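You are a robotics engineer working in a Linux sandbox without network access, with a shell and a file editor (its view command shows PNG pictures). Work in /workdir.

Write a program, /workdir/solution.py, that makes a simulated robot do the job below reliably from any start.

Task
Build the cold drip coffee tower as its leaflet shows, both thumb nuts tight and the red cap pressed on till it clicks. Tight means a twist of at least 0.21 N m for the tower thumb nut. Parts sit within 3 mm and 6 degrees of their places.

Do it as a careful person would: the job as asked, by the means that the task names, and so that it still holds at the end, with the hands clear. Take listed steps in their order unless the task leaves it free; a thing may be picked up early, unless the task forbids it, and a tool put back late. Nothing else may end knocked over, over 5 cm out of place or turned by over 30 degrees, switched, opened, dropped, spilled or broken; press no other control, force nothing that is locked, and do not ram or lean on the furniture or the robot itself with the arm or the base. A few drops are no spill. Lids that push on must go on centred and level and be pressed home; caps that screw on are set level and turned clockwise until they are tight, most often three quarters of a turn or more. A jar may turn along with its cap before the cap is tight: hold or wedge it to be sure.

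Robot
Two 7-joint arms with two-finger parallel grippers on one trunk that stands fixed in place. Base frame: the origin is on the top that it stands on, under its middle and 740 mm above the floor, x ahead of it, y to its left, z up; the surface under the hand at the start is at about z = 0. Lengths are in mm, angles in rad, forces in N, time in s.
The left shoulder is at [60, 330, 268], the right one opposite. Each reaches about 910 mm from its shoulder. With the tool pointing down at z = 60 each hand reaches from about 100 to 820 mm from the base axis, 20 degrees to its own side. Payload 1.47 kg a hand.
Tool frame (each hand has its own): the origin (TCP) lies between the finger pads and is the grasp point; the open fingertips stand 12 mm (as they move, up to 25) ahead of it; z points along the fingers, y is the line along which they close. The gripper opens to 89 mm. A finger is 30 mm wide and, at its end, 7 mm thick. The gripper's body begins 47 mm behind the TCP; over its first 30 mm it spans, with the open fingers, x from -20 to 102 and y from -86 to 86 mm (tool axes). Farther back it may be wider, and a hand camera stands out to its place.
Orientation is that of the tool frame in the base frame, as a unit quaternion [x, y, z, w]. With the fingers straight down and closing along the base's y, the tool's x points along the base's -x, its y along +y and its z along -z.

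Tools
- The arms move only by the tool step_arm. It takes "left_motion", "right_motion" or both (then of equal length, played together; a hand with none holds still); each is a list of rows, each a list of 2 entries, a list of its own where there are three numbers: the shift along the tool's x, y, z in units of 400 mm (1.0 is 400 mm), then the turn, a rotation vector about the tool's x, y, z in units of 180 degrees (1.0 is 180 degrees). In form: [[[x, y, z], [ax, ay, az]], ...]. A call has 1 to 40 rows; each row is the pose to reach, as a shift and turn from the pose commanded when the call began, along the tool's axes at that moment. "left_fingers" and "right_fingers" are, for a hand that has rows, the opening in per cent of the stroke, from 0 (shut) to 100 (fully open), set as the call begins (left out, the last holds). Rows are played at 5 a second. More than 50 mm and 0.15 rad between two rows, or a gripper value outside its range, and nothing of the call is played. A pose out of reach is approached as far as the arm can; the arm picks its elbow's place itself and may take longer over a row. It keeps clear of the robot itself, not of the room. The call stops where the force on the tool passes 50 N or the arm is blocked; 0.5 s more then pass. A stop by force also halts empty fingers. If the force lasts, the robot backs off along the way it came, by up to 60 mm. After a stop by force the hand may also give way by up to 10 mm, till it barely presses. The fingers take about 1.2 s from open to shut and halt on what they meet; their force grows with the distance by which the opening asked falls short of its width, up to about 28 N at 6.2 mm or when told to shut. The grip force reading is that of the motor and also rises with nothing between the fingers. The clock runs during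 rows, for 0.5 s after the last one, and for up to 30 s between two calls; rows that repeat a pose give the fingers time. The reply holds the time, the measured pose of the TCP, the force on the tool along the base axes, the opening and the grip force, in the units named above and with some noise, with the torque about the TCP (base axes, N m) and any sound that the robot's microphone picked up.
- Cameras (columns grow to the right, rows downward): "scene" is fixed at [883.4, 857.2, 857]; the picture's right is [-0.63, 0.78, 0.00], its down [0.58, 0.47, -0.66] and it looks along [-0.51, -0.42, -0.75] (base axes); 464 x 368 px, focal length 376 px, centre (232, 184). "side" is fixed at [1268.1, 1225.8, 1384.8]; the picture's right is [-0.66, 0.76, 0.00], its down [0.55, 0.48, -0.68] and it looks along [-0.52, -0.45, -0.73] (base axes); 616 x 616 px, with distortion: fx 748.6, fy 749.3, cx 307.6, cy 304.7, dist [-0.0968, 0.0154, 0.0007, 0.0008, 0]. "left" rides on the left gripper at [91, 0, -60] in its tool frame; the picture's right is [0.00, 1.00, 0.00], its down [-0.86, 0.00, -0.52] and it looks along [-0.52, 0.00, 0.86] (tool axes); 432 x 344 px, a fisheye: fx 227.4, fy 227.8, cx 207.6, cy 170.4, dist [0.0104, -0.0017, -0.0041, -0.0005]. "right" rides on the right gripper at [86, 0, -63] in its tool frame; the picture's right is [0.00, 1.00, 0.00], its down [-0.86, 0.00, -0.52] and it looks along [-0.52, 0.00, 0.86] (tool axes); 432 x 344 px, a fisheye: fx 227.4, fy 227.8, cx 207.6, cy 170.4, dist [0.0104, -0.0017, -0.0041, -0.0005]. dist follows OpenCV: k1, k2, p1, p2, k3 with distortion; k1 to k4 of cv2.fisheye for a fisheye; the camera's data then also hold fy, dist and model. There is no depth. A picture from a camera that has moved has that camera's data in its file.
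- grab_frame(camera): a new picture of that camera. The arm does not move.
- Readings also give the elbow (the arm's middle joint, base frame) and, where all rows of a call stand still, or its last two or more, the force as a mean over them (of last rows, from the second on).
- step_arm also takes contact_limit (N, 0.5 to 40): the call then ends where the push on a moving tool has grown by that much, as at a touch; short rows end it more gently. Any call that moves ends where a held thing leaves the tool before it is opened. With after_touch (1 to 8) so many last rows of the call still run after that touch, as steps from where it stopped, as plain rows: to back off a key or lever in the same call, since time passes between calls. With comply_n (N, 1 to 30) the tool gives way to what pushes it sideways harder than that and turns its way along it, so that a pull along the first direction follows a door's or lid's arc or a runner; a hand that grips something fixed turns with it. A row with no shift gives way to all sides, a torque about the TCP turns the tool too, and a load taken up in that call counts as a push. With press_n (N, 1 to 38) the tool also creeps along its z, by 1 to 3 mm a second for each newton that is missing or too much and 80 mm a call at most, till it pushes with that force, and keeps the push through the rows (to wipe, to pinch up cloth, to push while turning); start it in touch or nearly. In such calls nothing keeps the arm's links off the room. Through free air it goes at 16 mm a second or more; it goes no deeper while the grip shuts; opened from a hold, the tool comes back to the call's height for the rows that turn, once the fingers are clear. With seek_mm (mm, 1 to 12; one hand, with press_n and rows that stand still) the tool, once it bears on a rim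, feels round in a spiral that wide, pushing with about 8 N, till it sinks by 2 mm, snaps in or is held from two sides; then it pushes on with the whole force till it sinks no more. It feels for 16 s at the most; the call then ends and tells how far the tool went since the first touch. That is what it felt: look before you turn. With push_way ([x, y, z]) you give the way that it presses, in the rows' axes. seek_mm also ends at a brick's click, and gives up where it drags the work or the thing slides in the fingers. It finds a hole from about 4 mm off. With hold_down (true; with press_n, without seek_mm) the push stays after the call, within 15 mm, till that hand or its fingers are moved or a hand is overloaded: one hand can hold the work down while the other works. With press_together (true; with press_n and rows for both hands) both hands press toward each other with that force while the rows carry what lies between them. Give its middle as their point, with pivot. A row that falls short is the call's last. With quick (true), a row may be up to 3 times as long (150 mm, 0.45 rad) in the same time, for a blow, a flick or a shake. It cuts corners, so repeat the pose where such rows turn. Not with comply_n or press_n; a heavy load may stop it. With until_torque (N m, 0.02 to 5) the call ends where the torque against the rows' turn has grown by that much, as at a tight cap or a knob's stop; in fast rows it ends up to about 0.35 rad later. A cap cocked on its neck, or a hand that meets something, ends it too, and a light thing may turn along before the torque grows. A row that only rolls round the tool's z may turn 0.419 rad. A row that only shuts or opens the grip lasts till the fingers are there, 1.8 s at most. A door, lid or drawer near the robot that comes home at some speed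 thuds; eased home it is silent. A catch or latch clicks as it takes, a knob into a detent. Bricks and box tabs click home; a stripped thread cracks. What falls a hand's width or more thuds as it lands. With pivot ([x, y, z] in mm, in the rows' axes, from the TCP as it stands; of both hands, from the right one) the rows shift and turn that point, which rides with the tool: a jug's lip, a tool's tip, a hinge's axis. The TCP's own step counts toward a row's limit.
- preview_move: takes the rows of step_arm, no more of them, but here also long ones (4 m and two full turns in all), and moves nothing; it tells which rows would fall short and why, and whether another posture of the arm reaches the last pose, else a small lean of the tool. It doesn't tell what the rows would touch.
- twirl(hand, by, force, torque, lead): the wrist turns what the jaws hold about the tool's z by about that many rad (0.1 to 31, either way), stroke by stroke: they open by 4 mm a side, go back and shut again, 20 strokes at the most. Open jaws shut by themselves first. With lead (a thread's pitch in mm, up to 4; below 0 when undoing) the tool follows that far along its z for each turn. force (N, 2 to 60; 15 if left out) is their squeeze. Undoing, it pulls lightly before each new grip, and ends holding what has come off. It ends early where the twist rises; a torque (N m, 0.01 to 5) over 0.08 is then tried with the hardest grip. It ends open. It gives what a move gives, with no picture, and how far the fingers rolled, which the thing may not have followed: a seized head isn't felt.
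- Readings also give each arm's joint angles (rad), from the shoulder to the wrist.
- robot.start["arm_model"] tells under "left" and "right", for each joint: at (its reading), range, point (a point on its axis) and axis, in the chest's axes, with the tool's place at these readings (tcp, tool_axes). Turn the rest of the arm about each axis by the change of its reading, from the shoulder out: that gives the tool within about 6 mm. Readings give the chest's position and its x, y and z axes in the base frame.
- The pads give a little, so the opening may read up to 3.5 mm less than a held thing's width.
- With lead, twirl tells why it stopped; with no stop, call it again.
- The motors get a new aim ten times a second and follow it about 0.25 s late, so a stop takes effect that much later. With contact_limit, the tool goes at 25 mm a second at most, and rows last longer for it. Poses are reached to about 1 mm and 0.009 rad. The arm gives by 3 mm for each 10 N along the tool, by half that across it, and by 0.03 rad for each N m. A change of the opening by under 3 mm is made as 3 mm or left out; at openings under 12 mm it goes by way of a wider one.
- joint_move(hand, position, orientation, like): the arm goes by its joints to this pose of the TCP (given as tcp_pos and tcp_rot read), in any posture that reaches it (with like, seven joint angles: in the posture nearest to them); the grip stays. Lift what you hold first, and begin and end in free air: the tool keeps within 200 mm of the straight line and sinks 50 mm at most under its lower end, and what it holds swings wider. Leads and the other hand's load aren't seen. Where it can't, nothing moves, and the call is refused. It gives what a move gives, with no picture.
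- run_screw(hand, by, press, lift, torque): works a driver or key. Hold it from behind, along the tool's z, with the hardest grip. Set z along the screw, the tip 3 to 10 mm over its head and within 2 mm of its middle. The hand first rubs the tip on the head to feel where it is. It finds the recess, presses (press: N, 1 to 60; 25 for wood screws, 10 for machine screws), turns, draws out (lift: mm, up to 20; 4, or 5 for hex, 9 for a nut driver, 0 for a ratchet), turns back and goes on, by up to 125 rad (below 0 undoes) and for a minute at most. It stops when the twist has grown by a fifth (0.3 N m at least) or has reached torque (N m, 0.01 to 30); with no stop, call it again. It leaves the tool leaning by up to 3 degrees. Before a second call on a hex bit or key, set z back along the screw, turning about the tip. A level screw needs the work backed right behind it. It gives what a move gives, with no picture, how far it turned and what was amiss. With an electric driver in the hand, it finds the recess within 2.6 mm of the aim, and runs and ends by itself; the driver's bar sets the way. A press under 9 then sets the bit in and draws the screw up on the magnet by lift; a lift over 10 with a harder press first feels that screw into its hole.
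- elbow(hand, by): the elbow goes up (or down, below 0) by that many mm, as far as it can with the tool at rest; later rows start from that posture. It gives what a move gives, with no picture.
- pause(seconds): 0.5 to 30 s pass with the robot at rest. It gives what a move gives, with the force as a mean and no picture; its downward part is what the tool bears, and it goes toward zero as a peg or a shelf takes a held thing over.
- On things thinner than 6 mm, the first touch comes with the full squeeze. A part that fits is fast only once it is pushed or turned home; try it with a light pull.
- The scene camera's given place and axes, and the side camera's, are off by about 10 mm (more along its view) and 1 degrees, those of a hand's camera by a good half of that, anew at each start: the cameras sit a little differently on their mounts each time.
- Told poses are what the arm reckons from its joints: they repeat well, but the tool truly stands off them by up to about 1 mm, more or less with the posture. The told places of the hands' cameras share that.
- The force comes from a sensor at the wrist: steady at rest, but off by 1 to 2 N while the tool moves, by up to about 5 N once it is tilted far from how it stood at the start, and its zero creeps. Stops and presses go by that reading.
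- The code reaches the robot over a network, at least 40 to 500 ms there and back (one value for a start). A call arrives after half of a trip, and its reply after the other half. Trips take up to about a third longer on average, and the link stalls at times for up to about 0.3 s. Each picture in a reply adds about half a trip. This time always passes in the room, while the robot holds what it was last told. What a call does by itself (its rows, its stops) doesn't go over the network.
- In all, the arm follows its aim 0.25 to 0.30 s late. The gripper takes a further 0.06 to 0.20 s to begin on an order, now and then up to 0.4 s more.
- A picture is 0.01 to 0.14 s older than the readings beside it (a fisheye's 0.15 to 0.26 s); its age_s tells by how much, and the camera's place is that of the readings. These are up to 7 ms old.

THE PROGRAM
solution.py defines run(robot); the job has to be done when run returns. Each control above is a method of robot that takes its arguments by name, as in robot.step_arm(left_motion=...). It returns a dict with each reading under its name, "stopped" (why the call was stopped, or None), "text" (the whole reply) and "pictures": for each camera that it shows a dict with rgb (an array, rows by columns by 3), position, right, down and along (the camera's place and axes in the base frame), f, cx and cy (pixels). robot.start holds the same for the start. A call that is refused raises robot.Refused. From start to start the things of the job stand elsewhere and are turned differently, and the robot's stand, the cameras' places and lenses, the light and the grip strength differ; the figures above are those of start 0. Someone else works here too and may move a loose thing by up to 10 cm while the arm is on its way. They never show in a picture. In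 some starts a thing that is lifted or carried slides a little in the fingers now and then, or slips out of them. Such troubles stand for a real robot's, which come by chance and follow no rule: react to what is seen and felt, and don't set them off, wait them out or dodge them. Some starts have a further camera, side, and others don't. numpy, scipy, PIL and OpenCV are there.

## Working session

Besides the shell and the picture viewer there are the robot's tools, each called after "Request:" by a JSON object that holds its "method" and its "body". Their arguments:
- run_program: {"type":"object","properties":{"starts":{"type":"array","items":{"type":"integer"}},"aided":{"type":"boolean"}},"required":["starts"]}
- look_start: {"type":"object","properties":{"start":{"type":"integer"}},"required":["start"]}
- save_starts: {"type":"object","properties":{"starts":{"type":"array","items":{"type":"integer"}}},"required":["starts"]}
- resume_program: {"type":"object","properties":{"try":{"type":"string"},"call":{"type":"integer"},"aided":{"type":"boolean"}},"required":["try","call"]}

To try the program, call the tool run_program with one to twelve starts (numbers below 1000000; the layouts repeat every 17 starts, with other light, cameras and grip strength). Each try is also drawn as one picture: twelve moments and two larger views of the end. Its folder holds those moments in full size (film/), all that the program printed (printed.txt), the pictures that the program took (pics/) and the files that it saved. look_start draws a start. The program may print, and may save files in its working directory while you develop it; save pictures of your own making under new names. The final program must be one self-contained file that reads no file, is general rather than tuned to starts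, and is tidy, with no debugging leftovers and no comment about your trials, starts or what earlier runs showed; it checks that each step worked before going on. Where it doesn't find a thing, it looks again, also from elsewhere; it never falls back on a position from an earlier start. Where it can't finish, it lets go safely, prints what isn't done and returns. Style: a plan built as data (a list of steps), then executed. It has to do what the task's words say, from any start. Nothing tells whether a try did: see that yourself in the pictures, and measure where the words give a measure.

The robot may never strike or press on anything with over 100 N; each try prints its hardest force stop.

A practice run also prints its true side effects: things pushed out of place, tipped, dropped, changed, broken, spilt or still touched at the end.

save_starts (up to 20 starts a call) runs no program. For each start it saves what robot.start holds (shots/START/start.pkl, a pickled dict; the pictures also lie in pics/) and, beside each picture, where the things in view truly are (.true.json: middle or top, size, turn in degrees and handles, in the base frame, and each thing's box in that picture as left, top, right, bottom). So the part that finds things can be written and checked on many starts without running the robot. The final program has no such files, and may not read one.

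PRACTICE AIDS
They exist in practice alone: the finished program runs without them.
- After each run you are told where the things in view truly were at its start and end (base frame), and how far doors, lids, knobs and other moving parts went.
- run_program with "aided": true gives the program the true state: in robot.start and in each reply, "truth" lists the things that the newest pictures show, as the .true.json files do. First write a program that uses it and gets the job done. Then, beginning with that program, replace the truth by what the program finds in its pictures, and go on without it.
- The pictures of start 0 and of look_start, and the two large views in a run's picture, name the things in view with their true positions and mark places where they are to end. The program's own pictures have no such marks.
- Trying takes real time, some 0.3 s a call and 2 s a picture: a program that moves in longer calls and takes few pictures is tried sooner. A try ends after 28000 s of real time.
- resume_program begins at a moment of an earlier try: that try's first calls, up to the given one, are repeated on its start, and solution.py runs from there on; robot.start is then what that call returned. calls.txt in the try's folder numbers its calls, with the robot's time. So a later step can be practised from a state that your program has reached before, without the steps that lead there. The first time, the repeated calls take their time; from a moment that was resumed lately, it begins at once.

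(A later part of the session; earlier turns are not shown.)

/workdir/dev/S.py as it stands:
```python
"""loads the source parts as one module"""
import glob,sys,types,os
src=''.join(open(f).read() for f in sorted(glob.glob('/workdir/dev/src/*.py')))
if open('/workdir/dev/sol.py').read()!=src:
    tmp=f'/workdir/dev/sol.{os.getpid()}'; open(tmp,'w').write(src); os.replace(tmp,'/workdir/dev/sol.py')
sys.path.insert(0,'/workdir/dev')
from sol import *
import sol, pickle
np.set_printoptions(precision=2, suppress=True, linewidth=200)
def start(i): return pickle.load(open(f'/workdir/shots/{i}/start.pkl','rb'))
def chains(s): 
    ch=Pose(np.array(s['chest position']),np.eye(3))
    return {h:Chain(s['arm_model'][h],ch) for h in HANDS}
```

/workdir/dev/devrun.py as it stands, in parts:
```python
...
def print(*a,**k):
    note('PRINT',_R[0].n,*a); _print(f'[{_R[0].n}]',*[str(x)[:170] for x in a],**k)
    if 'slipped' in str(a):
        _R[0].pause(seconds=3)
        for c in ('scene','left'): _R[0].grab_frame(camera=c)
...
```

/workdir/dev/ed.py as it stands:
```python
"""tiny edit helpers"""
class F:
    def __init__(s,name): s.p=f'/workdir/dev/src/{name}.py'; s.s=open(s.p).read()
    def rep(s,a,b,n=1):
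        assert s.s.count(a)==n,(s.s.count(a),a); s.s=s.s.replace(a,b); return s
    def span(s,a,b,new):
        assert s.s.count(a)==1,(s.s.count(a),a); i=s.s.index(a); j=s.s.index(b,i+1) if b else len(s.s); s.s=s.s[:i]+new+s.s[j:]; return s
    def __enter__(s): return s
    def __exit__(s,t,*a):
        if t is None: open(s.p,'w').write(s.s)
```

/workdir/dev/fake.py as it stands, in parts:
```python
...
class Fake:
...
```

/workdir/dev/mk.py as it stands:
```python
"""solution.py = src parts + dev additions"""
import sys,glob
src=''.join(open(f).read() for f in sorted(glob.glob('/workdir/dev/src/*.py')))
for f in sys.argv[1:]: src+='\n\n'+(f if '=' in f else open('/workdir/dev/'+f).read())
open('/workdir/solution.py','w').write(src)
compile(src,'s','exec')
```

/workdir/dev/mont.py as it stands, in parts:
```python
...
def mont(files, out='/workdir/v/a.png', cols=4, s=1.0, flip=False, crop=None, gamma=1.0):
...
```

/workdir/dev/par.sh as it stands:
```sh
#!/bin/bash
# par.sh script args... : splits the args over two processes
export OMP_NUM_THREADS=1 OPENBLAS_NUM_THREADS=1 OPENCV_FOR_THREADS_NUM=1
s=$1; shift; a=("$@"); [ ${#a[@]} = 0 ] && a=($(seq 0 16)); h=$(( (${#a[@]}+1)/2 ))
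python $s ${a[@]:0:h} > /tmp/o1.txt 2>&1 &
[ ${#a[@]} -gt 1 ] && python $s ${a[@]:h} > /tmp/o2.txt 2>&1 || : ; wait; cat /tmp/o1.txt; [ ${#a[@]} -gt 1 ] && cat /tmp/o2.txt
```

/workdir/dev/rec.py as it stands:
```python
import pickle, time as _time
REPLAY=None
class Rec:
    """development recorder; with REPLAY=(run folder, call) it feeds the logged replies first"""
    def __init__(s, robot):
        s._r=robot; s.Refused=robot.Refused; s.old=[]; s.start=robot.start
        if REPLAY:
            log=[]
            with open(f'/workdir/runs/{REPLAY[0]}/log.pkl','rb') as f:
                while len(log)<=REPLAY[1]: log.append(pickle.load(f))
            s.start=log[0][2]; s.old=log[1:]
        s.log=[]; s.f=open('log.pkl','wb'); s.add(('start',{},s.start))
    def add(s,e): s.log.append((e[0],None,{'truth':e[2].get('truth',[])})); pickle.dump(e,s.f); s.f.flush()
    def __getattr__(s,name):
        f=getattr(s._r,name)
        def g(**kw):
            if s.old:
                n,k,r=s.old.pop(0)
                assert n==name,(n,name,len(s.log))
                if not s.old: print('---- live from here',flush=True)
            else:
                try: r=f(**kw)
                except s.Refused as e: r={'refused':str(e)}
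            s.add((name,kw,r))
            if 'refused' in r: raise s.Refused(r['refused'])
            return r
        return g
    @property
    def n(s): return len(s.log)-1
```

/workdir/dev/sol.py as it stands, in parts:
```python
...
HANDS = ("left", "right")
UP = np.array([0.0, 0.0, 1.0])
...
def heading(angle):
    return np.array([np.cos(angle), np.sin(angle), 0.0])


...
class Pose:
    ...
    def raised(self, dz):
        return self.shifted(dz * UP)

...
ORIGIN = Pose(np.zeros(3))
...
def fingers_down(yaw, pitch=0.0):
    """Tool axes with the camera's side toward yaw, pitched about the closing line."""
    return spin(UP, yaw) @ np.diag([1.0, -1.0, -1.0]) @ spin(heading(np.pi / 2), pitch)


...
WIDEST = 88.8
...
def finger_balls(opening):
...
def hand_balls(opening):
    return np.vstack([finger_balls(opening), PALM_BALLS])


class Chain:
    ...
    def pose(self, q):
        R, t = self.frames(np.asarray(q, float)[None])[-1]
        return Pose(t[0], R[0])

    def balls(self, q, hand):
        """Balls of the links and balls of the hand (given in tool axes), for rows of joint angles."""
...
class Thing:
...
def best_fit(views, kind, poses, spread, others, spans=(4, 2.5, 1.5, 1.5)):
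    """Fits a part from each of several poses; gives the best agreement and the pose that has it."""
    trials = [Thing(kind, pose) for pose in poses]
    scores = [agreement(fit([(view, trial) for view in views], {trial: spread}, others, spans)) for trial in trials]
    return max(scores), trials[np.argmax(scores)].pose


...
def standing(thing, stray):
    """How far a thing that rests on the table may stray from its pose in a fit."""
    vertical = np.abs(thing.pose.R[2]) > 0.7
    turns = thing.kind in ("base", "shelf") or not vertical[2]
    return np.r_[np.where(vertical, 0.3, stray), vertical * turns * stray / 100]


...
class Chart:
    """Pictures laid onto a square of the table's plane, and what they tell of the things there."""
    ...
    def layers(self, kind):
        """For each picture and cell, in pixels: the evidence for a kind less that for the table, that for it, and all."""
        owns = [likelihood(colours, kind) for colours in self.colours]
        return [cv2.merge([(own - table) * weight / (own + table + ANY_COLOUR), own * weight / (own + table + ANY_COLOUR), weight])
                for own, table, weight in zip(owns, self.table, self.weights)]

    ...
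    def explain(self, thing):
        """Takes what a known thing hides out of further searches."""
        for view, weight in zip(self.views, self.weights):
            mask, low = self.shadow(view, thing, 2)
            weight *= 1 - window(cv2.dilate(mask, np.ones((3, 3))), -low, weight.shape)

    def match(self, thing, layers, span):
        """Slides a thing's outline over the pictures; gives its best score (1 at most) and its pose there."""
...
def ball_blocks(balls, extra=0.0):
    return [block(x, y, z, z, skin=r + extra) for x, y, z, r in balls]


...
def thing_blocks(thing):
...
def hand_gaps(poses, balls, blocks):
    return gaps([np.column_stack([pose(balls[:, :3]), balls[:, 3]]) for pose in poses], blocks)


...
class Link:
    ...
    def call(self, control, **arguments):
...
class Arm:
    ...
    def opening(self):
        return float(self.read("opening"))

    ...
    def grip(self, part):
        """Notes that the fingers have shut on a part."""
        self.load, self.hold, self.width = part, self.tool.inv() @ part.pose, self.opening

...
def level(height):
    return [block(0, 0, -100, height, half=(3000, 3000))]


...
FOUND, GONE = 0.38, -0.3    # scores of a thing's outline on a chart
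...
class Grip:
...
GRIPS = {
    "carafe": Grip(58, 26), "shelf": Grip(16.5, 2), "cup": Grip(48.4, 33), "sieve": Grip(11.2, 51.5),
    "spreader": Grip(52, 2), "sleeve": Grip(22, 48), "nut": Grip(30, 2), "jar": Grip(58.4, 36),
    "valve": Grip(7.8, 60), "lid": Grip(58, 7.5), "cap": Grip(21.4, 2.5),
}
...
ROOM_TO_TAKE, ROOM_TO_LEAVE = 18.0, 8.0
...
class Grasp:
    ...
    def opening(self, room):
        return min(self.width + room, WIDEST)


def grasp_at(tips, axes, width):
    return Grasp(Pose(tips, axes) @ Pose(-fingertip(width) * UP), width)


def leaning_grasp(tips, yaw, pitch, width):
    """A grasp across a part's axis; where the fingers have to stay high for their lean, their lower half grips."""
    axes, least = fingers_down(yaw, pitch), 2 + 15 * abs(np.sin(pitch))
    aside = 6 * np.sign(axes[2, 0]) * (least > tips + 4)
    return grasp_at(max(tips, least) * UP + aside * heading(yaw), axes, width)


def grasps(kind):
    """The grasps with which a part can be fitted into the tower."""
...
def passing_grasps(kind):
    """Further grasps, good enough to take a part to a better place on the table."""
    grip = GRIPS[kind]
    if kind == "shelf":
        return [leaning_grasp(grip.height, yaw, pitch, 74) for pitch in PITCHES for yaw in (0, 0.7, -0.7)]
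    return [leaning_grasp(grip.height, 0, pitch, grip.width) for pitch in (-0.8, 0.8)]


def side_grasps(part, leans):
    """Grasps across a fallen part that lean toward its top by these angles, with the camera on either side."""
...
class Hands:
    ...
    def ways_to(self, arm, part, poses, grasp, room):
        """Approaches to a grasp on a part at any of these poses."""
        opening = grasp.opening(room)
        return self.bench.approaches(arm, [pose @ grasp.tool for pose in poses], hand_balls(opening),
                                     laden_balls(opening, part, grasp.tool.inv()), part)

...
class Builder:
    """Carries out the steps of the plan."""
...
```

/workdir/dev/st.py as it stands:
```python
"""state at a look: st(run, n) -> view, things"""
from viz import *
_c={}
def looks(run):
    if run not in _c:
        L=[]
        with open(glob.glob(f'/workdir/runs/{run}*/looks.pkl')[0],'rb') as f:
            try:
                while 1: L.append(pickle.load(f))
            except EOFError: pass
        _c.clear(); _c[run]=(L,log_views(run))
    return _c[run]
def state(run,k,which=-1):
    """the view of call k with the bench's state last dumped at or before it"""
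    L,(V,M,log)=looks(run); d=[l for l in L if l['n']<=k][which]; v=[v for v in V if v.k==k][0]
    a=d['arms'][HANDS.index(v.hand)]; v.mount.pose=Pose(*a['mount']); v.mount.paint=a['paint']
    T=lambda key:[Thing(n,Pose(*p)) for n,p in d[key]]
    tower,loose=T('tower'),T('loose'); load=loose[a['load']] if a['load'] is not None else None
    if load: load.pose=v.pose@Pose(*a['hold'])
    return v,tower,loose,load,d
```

View /workdir/v/a.png

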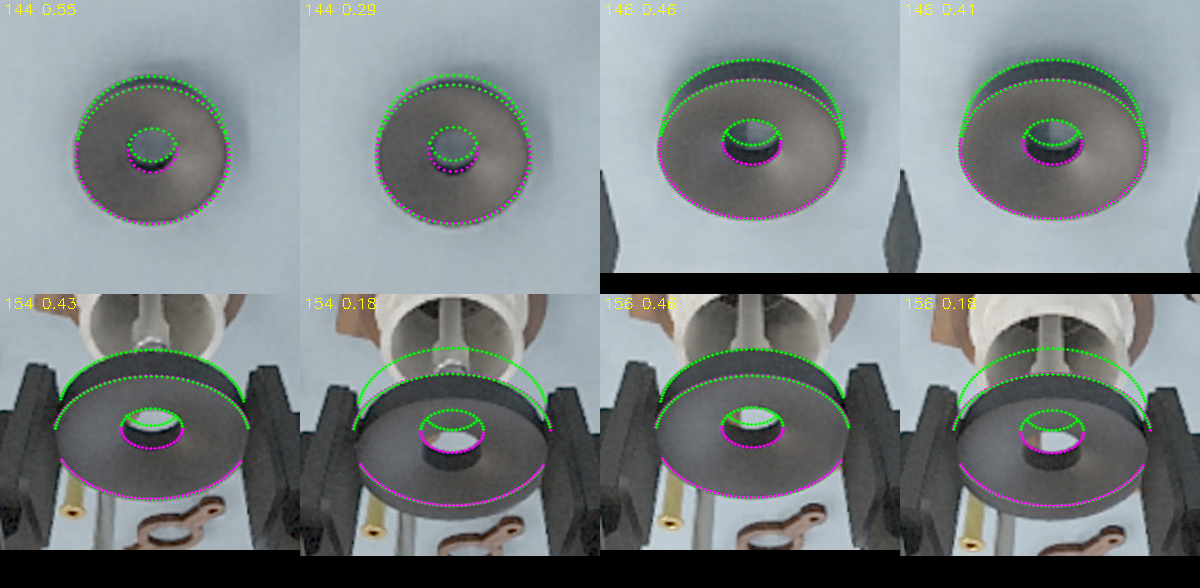

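```bash
cd /workdir/dev; cat mont.py; python - <<'E'
from st import *
run='027_start109'
L,(V,M,log)=looks(run)
print([v.k for v in V if 180<v.k<300 or 470<v.k<492])
ims=[]
for k in (188,196,255,290,490,380):
    v=[v for v in V if v.k==k]
    if v: ims.append(cv2.resize(np.uint8(v[0].rgb[...,::-1]),None,fx=1.3,fy=1.3))
mont(ims,cols=3)
for k in (196,255,290):
    v,tower,loose,load,d=state(run,k); p=[t for t in loose if t.kind=='sieve'][0]
    ch=Chart([v],p.pose.p,200,2)
    for t in tower: ch.explain(t)
    print(k,ch.match(p,ch.layers('sieve'),8)[0],best_fit([v],'sieve',[p.pose],standing(p,10),[t for t in loose if t is not p])[0])
E
```

```text
import cv2, numpy as np, sys
def mont(files, out='/workdir/v/a.png', cols=4, s=1.0, flip=False, crop=None, gamma=1.0):
    ims=[]
    for f in files:
        im=cv2.imread(f) if isinstance(f,str) else f
        if flip: im=im[::-1,::-1]
        if crop: im=im[crop[1]:crop[3],crop[0]:crop[2]]
        if gamma!=1: im=(255*(im/255.)**gamma).astype(np.uint8)
        im=cv2.resize(im,None,fx=s,fy=s,interpolation=cv2.INTER_CUBIC)
        if isinstance(f,str): cv2.putText(im,f.split('/')[-1][:-4],(4,14),0,0.5,(0,255,255),1)
        ims.append(im)
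    h=max(i.shape[0] for i in ims); w=max(i.shape[1] for i in ims)
    ims=[np.pad(i,((0,h-i.shape[0]),(0,w-i.shape[1]),(0,0))) for i in ims]
    while len(ims)%cols: ims.append(np.zeros_like(ims[0]))
    cv2.imwrite(out,np.vstack([np.hstack(ims[k:k+cols]) for k in range(0,len(ims),cols)]))
[182, 185, 188, 196, 204, 207, 210, 218, 221, 224, 231, 234, 237, 241, 244, 247, 255, 263, 266, 269, 274, 277, 280, 290, 299, 475, 484, 487, 490]
196 0.31858128 0.3656272587840622
255 0.33944067 0.3674482878406078
290 0.32135135 0.3830986866515202
```

View /workdir/v/a.png

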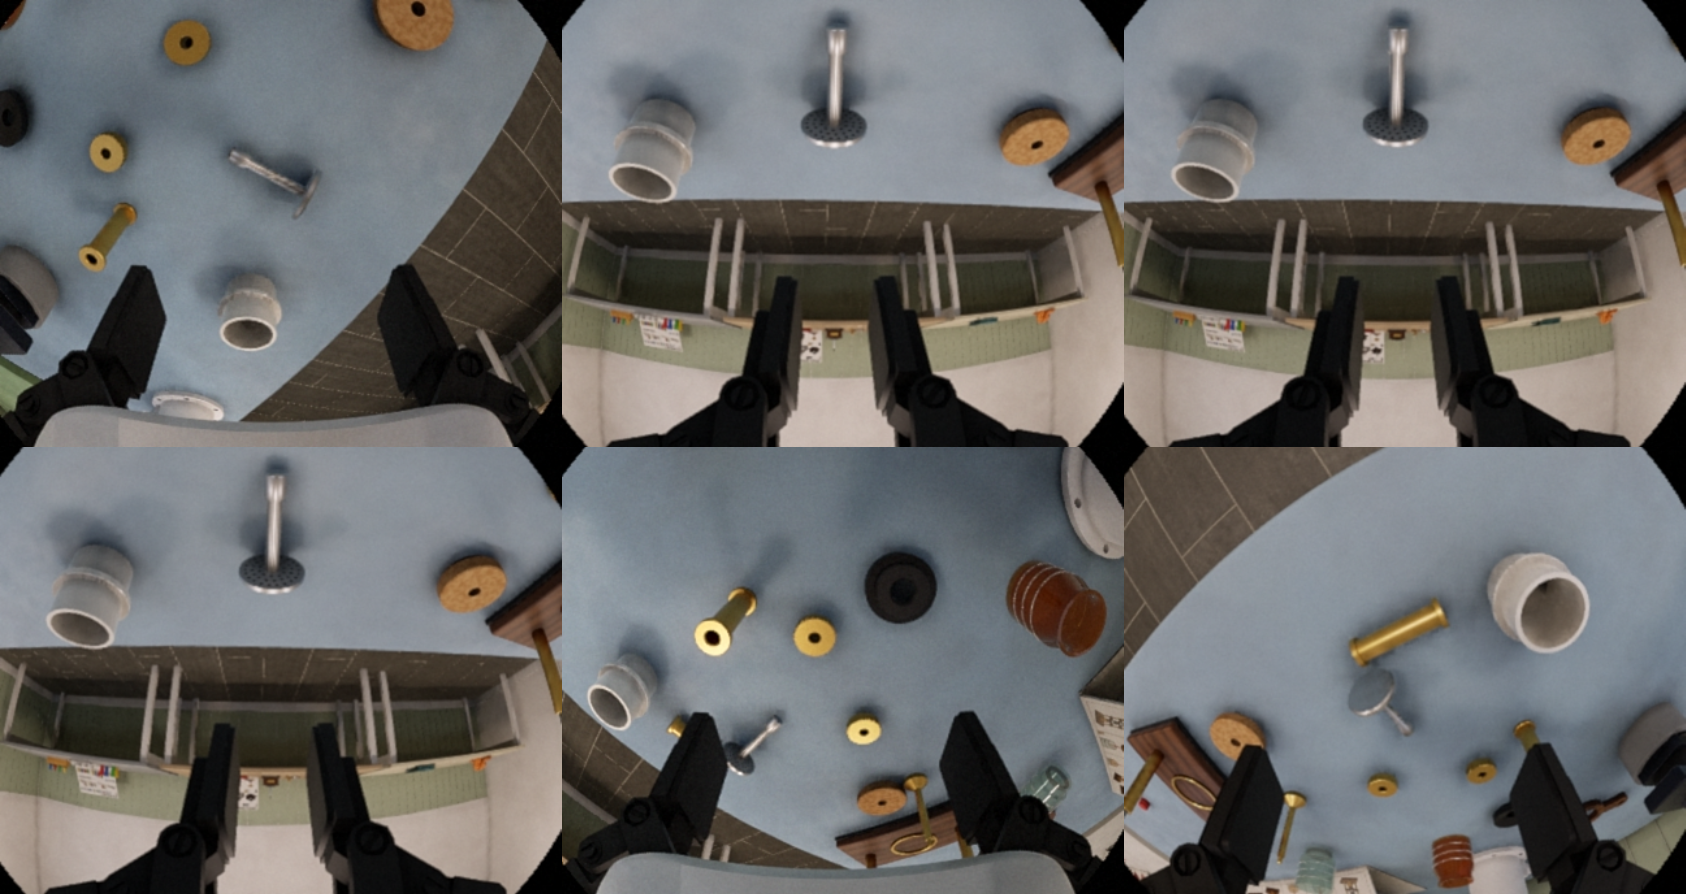

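```bash
cd /workdir/dev; cat > rebuild.py <<'E'
"""a Builder on the kinematic stand-in, with the state that a run had at a call"""
from fake import *
from st import looks
def rebuild(run,k):
    L,(V,M,log)=looks(run); d=[l for l in L if l['n']<=k][-1]; F=Fake(0); F.start=log[0][2]; F.ch=chains(F.start)
    r=[r for n,kw,r in log[:k+1] if 'left_tcp_pos' in r][-1]; F.q={h:np.array(r[h+'_joint angles']) for h in HANDS}; F.open={h:r[h+'_opening'] for h in HANDS}
    b=Builder(F); B=b.bench; B.link.call('pause',seconds=0)
    T=lambda key:[Thing(n,Pose(*p)) for n,p in d[key]]
    B.tower,B.loose,B.furniture,B.top,B.room,B.missing=T('tower'),T('loose'),T('furniture'),d['top'],d['room'],d['missing']
    for arm,a in zip(B.arms,d['arms']):
        arm.aim=arm.tool; arm.rest=a['rest']; arm.mount.pose=Pose(*a['mount']); arm.mount.paint=a['paint']
        if a['load'] is not None: arm.load=B.loose[a['load']]; arm.hold=Pose(*a['hold'])
    return F,b,B,b.hands
E
python - <<'E'
from rebuild import *
F,b,B,H=rebuild('027_start109',380)
p=[t for t in B.loose if t.kind=='sleeve' and t.pose.tilt>1][0]; print(p.pose.p,p.pose.R[:,2])
for leans in ((0.8,1.0,0.6),(0,.35,-.35)):
  for g in side_grasps(p,leans):
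    for room in (18,8):
        goal=p.pose@g.tool; hb=hand_balls(g.opening(room))
        gp={t.kind:round(float(hand_gaps([goal.raised(z) for z in range(0,100,10)],hb,thing_blocks(t)).min())) for t in B.things if t is not p}
        print(goal.R[:,2],goal.R[:,0],room,{k:v for k,v in gp.items() if v<10},round(float(hand_gaps([goal],hb,level(0))[0]),1),[len(H.ways_to(a,p,[p.pose],g,room)) for a in B.arms])
E
```

```text
[369.91 -14.67  10.9 ] [-0.77 -0.64  0.  ]
[ 0.55  0.46 -0.7 ] [0.53 0.45 0.72] 18 {'cup': -13, 'sieve': 0} 3.1 [0, 0]
[ 0.55  0.46 -0.7 ] [0.53 0.45 0.72] 8 {'cup': -13, 'sieve': 3} 2.8 [0, 0]
[ 0.55  0.46 -0.7 ] [-0.53 -0.45 -0.72] 18 {'cup': -15, 'sieve': 0} -7.1 [0, 0]
[ 0.55  0.46 -0.7 ] [-0.53 -0.45 -0.72] 8 {'cup': -15, 'sieve': 3} -7.1 [0, 0]
[ 0.64  0.54 -0.54] [0.41 0.35 0.84] 18 {'cup': -21, 'sieve': 2} 2.8 [0, 0]
[ 0.64  0.54 -0.54] [0.41 0.35 0.84] 8 {'cup': -21, 'sieve': 5} 2.5 [0, 0]
[ 0.64  0.54 -0.54] [-0.41 -0.35 -0.84] 18 {'cup': -15, 'sieve': 2} -33.1 [0, 0]
[ 0.64  0.54 -0.54] [-0.41 -0.35 -0.84] 8 {'cup': -15, 'sieve': 5} -33.1 [0, 0]
[ 0.43  0.36 -0.83] [0.63 0.53 0.56] 18 {'cup': 9, 'sieve': -2} 3.3 [0, 0]
[ 0.43  0.36 -0.83] [0.63 0.53 0.56] 8 {'cup': 9, 'sieve': 2} 2.9 [0, 0]
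[ 0.43  0.36 -0.83] [-0.63 -0.53 -0.56] 18 {'cup': -14, 'sieve': -2} 3.3 [0, 0]
[ 0.43  0.36 -0.83] [-0.63 -0.53 -0.56] 8 {'cup': -14, 'sieve': 2} 2.9 [0, 0]
[-0.  0. -1.] [0.77 0.64 0.  ] 18 {'sieve': -4} 2.6 [0, 0]
[-0.  0. -1.] [0.77 0.64 0.  ] 8 {'sieve': -2} 2.1 [0, 0]
[-0.  0. -1.] [-0.77 -0.64  0.  ] 18 {'sieve': -4} 2.6 [0, 0]
[-0.  0. -1.] [-0.77 -0.64  0.  ] 8 {'sieve': -2} 2.1 [0, 0]
[ 0.26  0.22 -0.94] [0.72 0.6  0.34] 18 {'sieve': -4} 3.2 [0, 0]
[ 0.26  0.22 -0.94] [0.72 0.6  0.34] 8 {'sieve': 0} 2.7 [0, 0]
[ 0.26  0.22 -0.94] [-0.72 -0.6  -0.34] 18 {'cup': -7, 'sieve': -4} 3.2 [0, 0]
[ 0.26  0.22 -0.94] [-0.72 -0.6  -0.34] 8 {'cup': -7, 'sieve': 0} 2.7 [0, 0]
[-0.26 -0.22 -0.94] [ 0.72  0.6  -0.34] 18 {'sieve': -8} -4.2 [0, 0]
[-0.26 -0.22 -0.94] [ 0.72  0.6  -0.34] 8 {'sieve': -4} -4.6 [0, 0]
[-0.26 -0.22 -0.94] [-0.72 -0.6   0.34] 18 {'sieve': -8} -4.2 [0, 0]
[-0.26 -0.22 -0.94] [-0.72 -0.6   0.34] 8 {'sieve': -4} -4.6 [0, 0]
```

```bash
cd /workdir/runs; ls -la --time-style=full-iso 026_start105 026_start112 027_start109 | cut -c30-; nproc; uptime; head -20 027_start109/calls.txt
```

```text
 4096 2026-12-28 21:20:25.858684558 +0000 .
 4096 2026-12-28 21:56:23.834684558 +0000 ..
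 7380 1970-01-01 00:00:00.000000000 +0000 calls.txt
 4096 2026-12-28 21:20:25.674684558 +0000 film
33195 1970-01-01 00:00:00.000000000 +0000 film.png
72098 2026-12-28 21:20:08.764556997 +0000 log.pkl
60966 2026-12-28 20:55:25.190684558 +0000 looks.pkl
 6832 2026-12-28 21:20:08.766684558 +0000 notes.txt
 4096 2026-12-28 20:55:33.270407436 +0000 pics
 1108 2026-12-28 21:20:08.766684558 +0000 printed.txt
09754 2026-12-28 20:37:53.701745263 +0000 solution.py



 4096 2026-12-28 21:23:21.618684558 +0000 .
 4096 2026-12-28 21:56:23.834684558 +0000 ..
13803 1970-01-01 00:00:00.000000000 +0000 calls.txt
 4096 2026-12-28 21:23:21.274684558 +0000 film
01931 1970-01-01 00:00:00.000000000 +0000 film.png
38078 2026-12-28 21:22:45.684793387 +0000 log.pkl
27122 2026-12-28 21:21:13.962684558 +0000 looks.pkl
11201 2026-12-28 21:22:45.686684558 +0000 notes.txt
12288 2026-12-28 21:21:14.662564765 +0000 pics
  129 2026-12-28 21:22:45.686684558 +0000 printed.txt
09754 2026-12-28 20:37:53.498943926 +0000 solution.py



 4096 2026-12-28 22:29:19.410684558 +0000 .
 4096 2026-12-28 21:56:23.834684558 +0000 ..
12400 1970-01-01 00:00:00.000000000 +0000 calls.txt
 4096 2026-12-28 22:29:19.042684558 +0000 film
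56981 1970-01-01 00:00:00.000000000 +0000 film.png
88709 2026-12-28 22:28:33.193055135 +0000 log.pkl
43528 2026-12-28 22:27:36.386684558 +0000 looks.pkl
 4327 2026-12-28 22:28:15.318684558 +0000 notes.txt
12288 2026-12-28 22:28:09.505736942 +0000 pics
    0 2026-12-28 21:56:24.252072572 +0000 printed.txt
12713 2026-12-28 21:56:23.840689991 +0000 solution.py
2
 22:32:04 up 12:59,  0 users,  load average: 0.18, 0.12, 0.17
1 2.8 s joint_move
2 5.7 s joint_move
3 8.5 s joint_move
4 10.0 s pause
5 10.4 s grab_frame
6 13.6 s joint_move
7 15.0 s pause
8 15.3 s grab_frame
9 18.5 s joint_move
10 19.9 s pause
11 20.4 s grab_frame
12 23.5 s joint_move
13 24.9 s pause
14 25.3 s grab_frame
15 27.8 s joint_move
16 29.2 s pause
17 29.6 s grab_frame
18 32.8 s joint_move
19 34.2 s pause
20 34.6 s grab_frame
```

```bash
cd /workdir/dev; python - <<'E'
from ed import F
with F('70_build') as f:
    f.rep('''    height: float     # over the part's foot: of the fingertips if it stands, of the pads if it lies on its side
''','''    height: float          # over the part's foot: of the fingertips if it stands, of the pads if it lies on its side
    flange: float = 0.0    # the height that the fingers must stay above
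''')
    f.rep('"cup": Grip(48.4, 33)','"cup": Grip(48.4, 33, 30)')
    f.rep('''    tool: Pose
    width: float

    def opening(self, room):
        return min(self.width + room, WIDEST)
''','''    tool: Pose
    width: float
    most_room: float = ROOM_TO_TAKE

    def opening(self, room):
        return min(self.width + min(room, self.most_room), WIDEST)
''')
    f.span("def leaning_grasp","def grasps(kind)",'''def leaning_grasp(grip, yaw, pitch):
    """A grasp across a part's axis; where the fingers have to stay high for their lean, their lower half grips."""
    axes, least = fingers_down(yaw, pitch), grip.flange + 2 + 15 * abs(np.sin(pitch))
    aside = 6 * np.sign(axes[2, 0]) * (least > grip.height + 4)
    return grasp_at(max(grip.height, least) * UP + aside * heading(yaw), axes, grip.width)


''')
    f.rep("leaning_grasp(grip.height, 0, pitch, grip.width)","leaning_grasp(grip, 0, pitch)",2)
    f.rep("leaning_grasp(grip.height, yaw, pitch, 74)","leaning_grasp(replace(grip, width=74), yaw, pitch)")
    f.rep("axes, grip.width).tool, grip.width)","axes, grip.width).tool, grip.width, 10)")
with F('40_space') as f:
    f.rep("return ball_blocks(np.column_stack([pose(balls[:, :3]), balls[:, 3]]))","return ball_blocks(np.column_stack([pose(balls[:, :3]), balls[:, 3]]), -2)")
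with F('60_scout') as f:
    f.rep("FOUND, GONE = 0.38, -0.3    # scores of a thing's outline on a chart\nBORNE_OUT = 0.28            #","FOUND, FAINT, GONE = 0.38, 0.22, -0.3    # scores of a thing's outline on a chart\nBORNE_OUT = 0.28                         #")
    f.rep("if score < (FOUND if part is wanted else GONE):","if score < (GONE if part is not wanted else FOUND if part.pose.tilt < 0.5 else FAINT):")
    f.rep("if score < 0.7 * FOUND:","if score < FAINT:")
E
grep -n "replace(" src/*.py; python - <<'E'
from rebuild import *
F,b,B,H=rebuild('027_start109',380)
p=[t for t in B.loose if t.kind=='sleeve' and t.pose.tilt>1][0]
for leans in ((0.8,1.0,0.6),(0,.35,-.35)):
  for g in side_grasps(p,leans): print([len(H.ways_to(a,p,[p.pose],g,18)) for a in B.arms],end=' ')
for k in GRIPS:
    t=Thing(k,ORIGIN)
    print(k,[round(float(hand_gaps([g.tool],finger_balls(g.width),thing_blocks(t))[0]),1) for g in grasps(k)+passing_grasps(k)])
E
```

```text
src/70_build.py:66:        return [leaning_grasp(replace(grip, width=74), yaw, pitch) for pitch in PITCHES for yaw in (0, 0.7, -0.7)]
[0, 0] [0, 0] [0, 0] [0, 0] [7, 6] [0, 0] [0, 0] [0, 0] [0, 0] [0, 0] [0, 0] [0, 0] carafe [0.1, 0.1, 0.1, 0.1, 0.1, 0.1, 0.1]
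shelf [0.1, 0.1, 0.3, 0.3, 0.3, 0.2, 0.2, 0.2, 0.2, 0.2, 0.2, 0.1, 0.1, 0.1, 0.1, 0.1, 0.1]
cup [0.0, 0.0, 0.0, 0.0, 0.0, 0.0, 0.0]
sieve [0.7, 0.0, 0.0, -0.1, -0.1, -0.1, -0.1]
spreader [0.4, 0.2, 0.2, 0.1, 0.1, 0.1, 0.1]
sleeve [0.1, 0.6, 0.6, 0.3, 0.3, 0.3, 0.3]
nut [0.4, 0.1, 0.1, 0.0, 0.0, 0.0, 0.0]
jar [-0.1, -0.1, -0.1, -0.1, -0.1, -0.1, -0.1]
valve [0.1, 0.3, 0.3, 0.1, 0.1, 0.1, 0.1]
lid [0.3, 0.2, 0.2, 0.2, 0.2, 0.1, 0.1]
cap [0.7, 0.3, 0.3, 0.2, 0.2, 0.2, 0.2]
```

```bash
cd /workdir && python dev/mk.py rec.py devrun.py && cp -r dev/src dev/old/src_028 && cd dev && timeout 500 ./par.sh fake.py 7 10
```

```text
7 None [531. 228.] car:fL+0.5f she:L cup:L sie:L spr:fLf sle:L sle:L she:R>L nut:L nut:l2.8 nut:L nut:l2.8 jar:L val:L lid:Ls1 cap:L pre | sim 685s 341 calls odd 0 cpu 69s
10 None [195.   2.] car:R she:fLs5f cup:R sie:fRf spr:R sle:L sle:L she:L nut:L nut:l2.8 nut:R nut:r2.8 jar:R val:R lid:fLf cap:L pre | sim 698s 347 calls odd 0 cpu 64s
```

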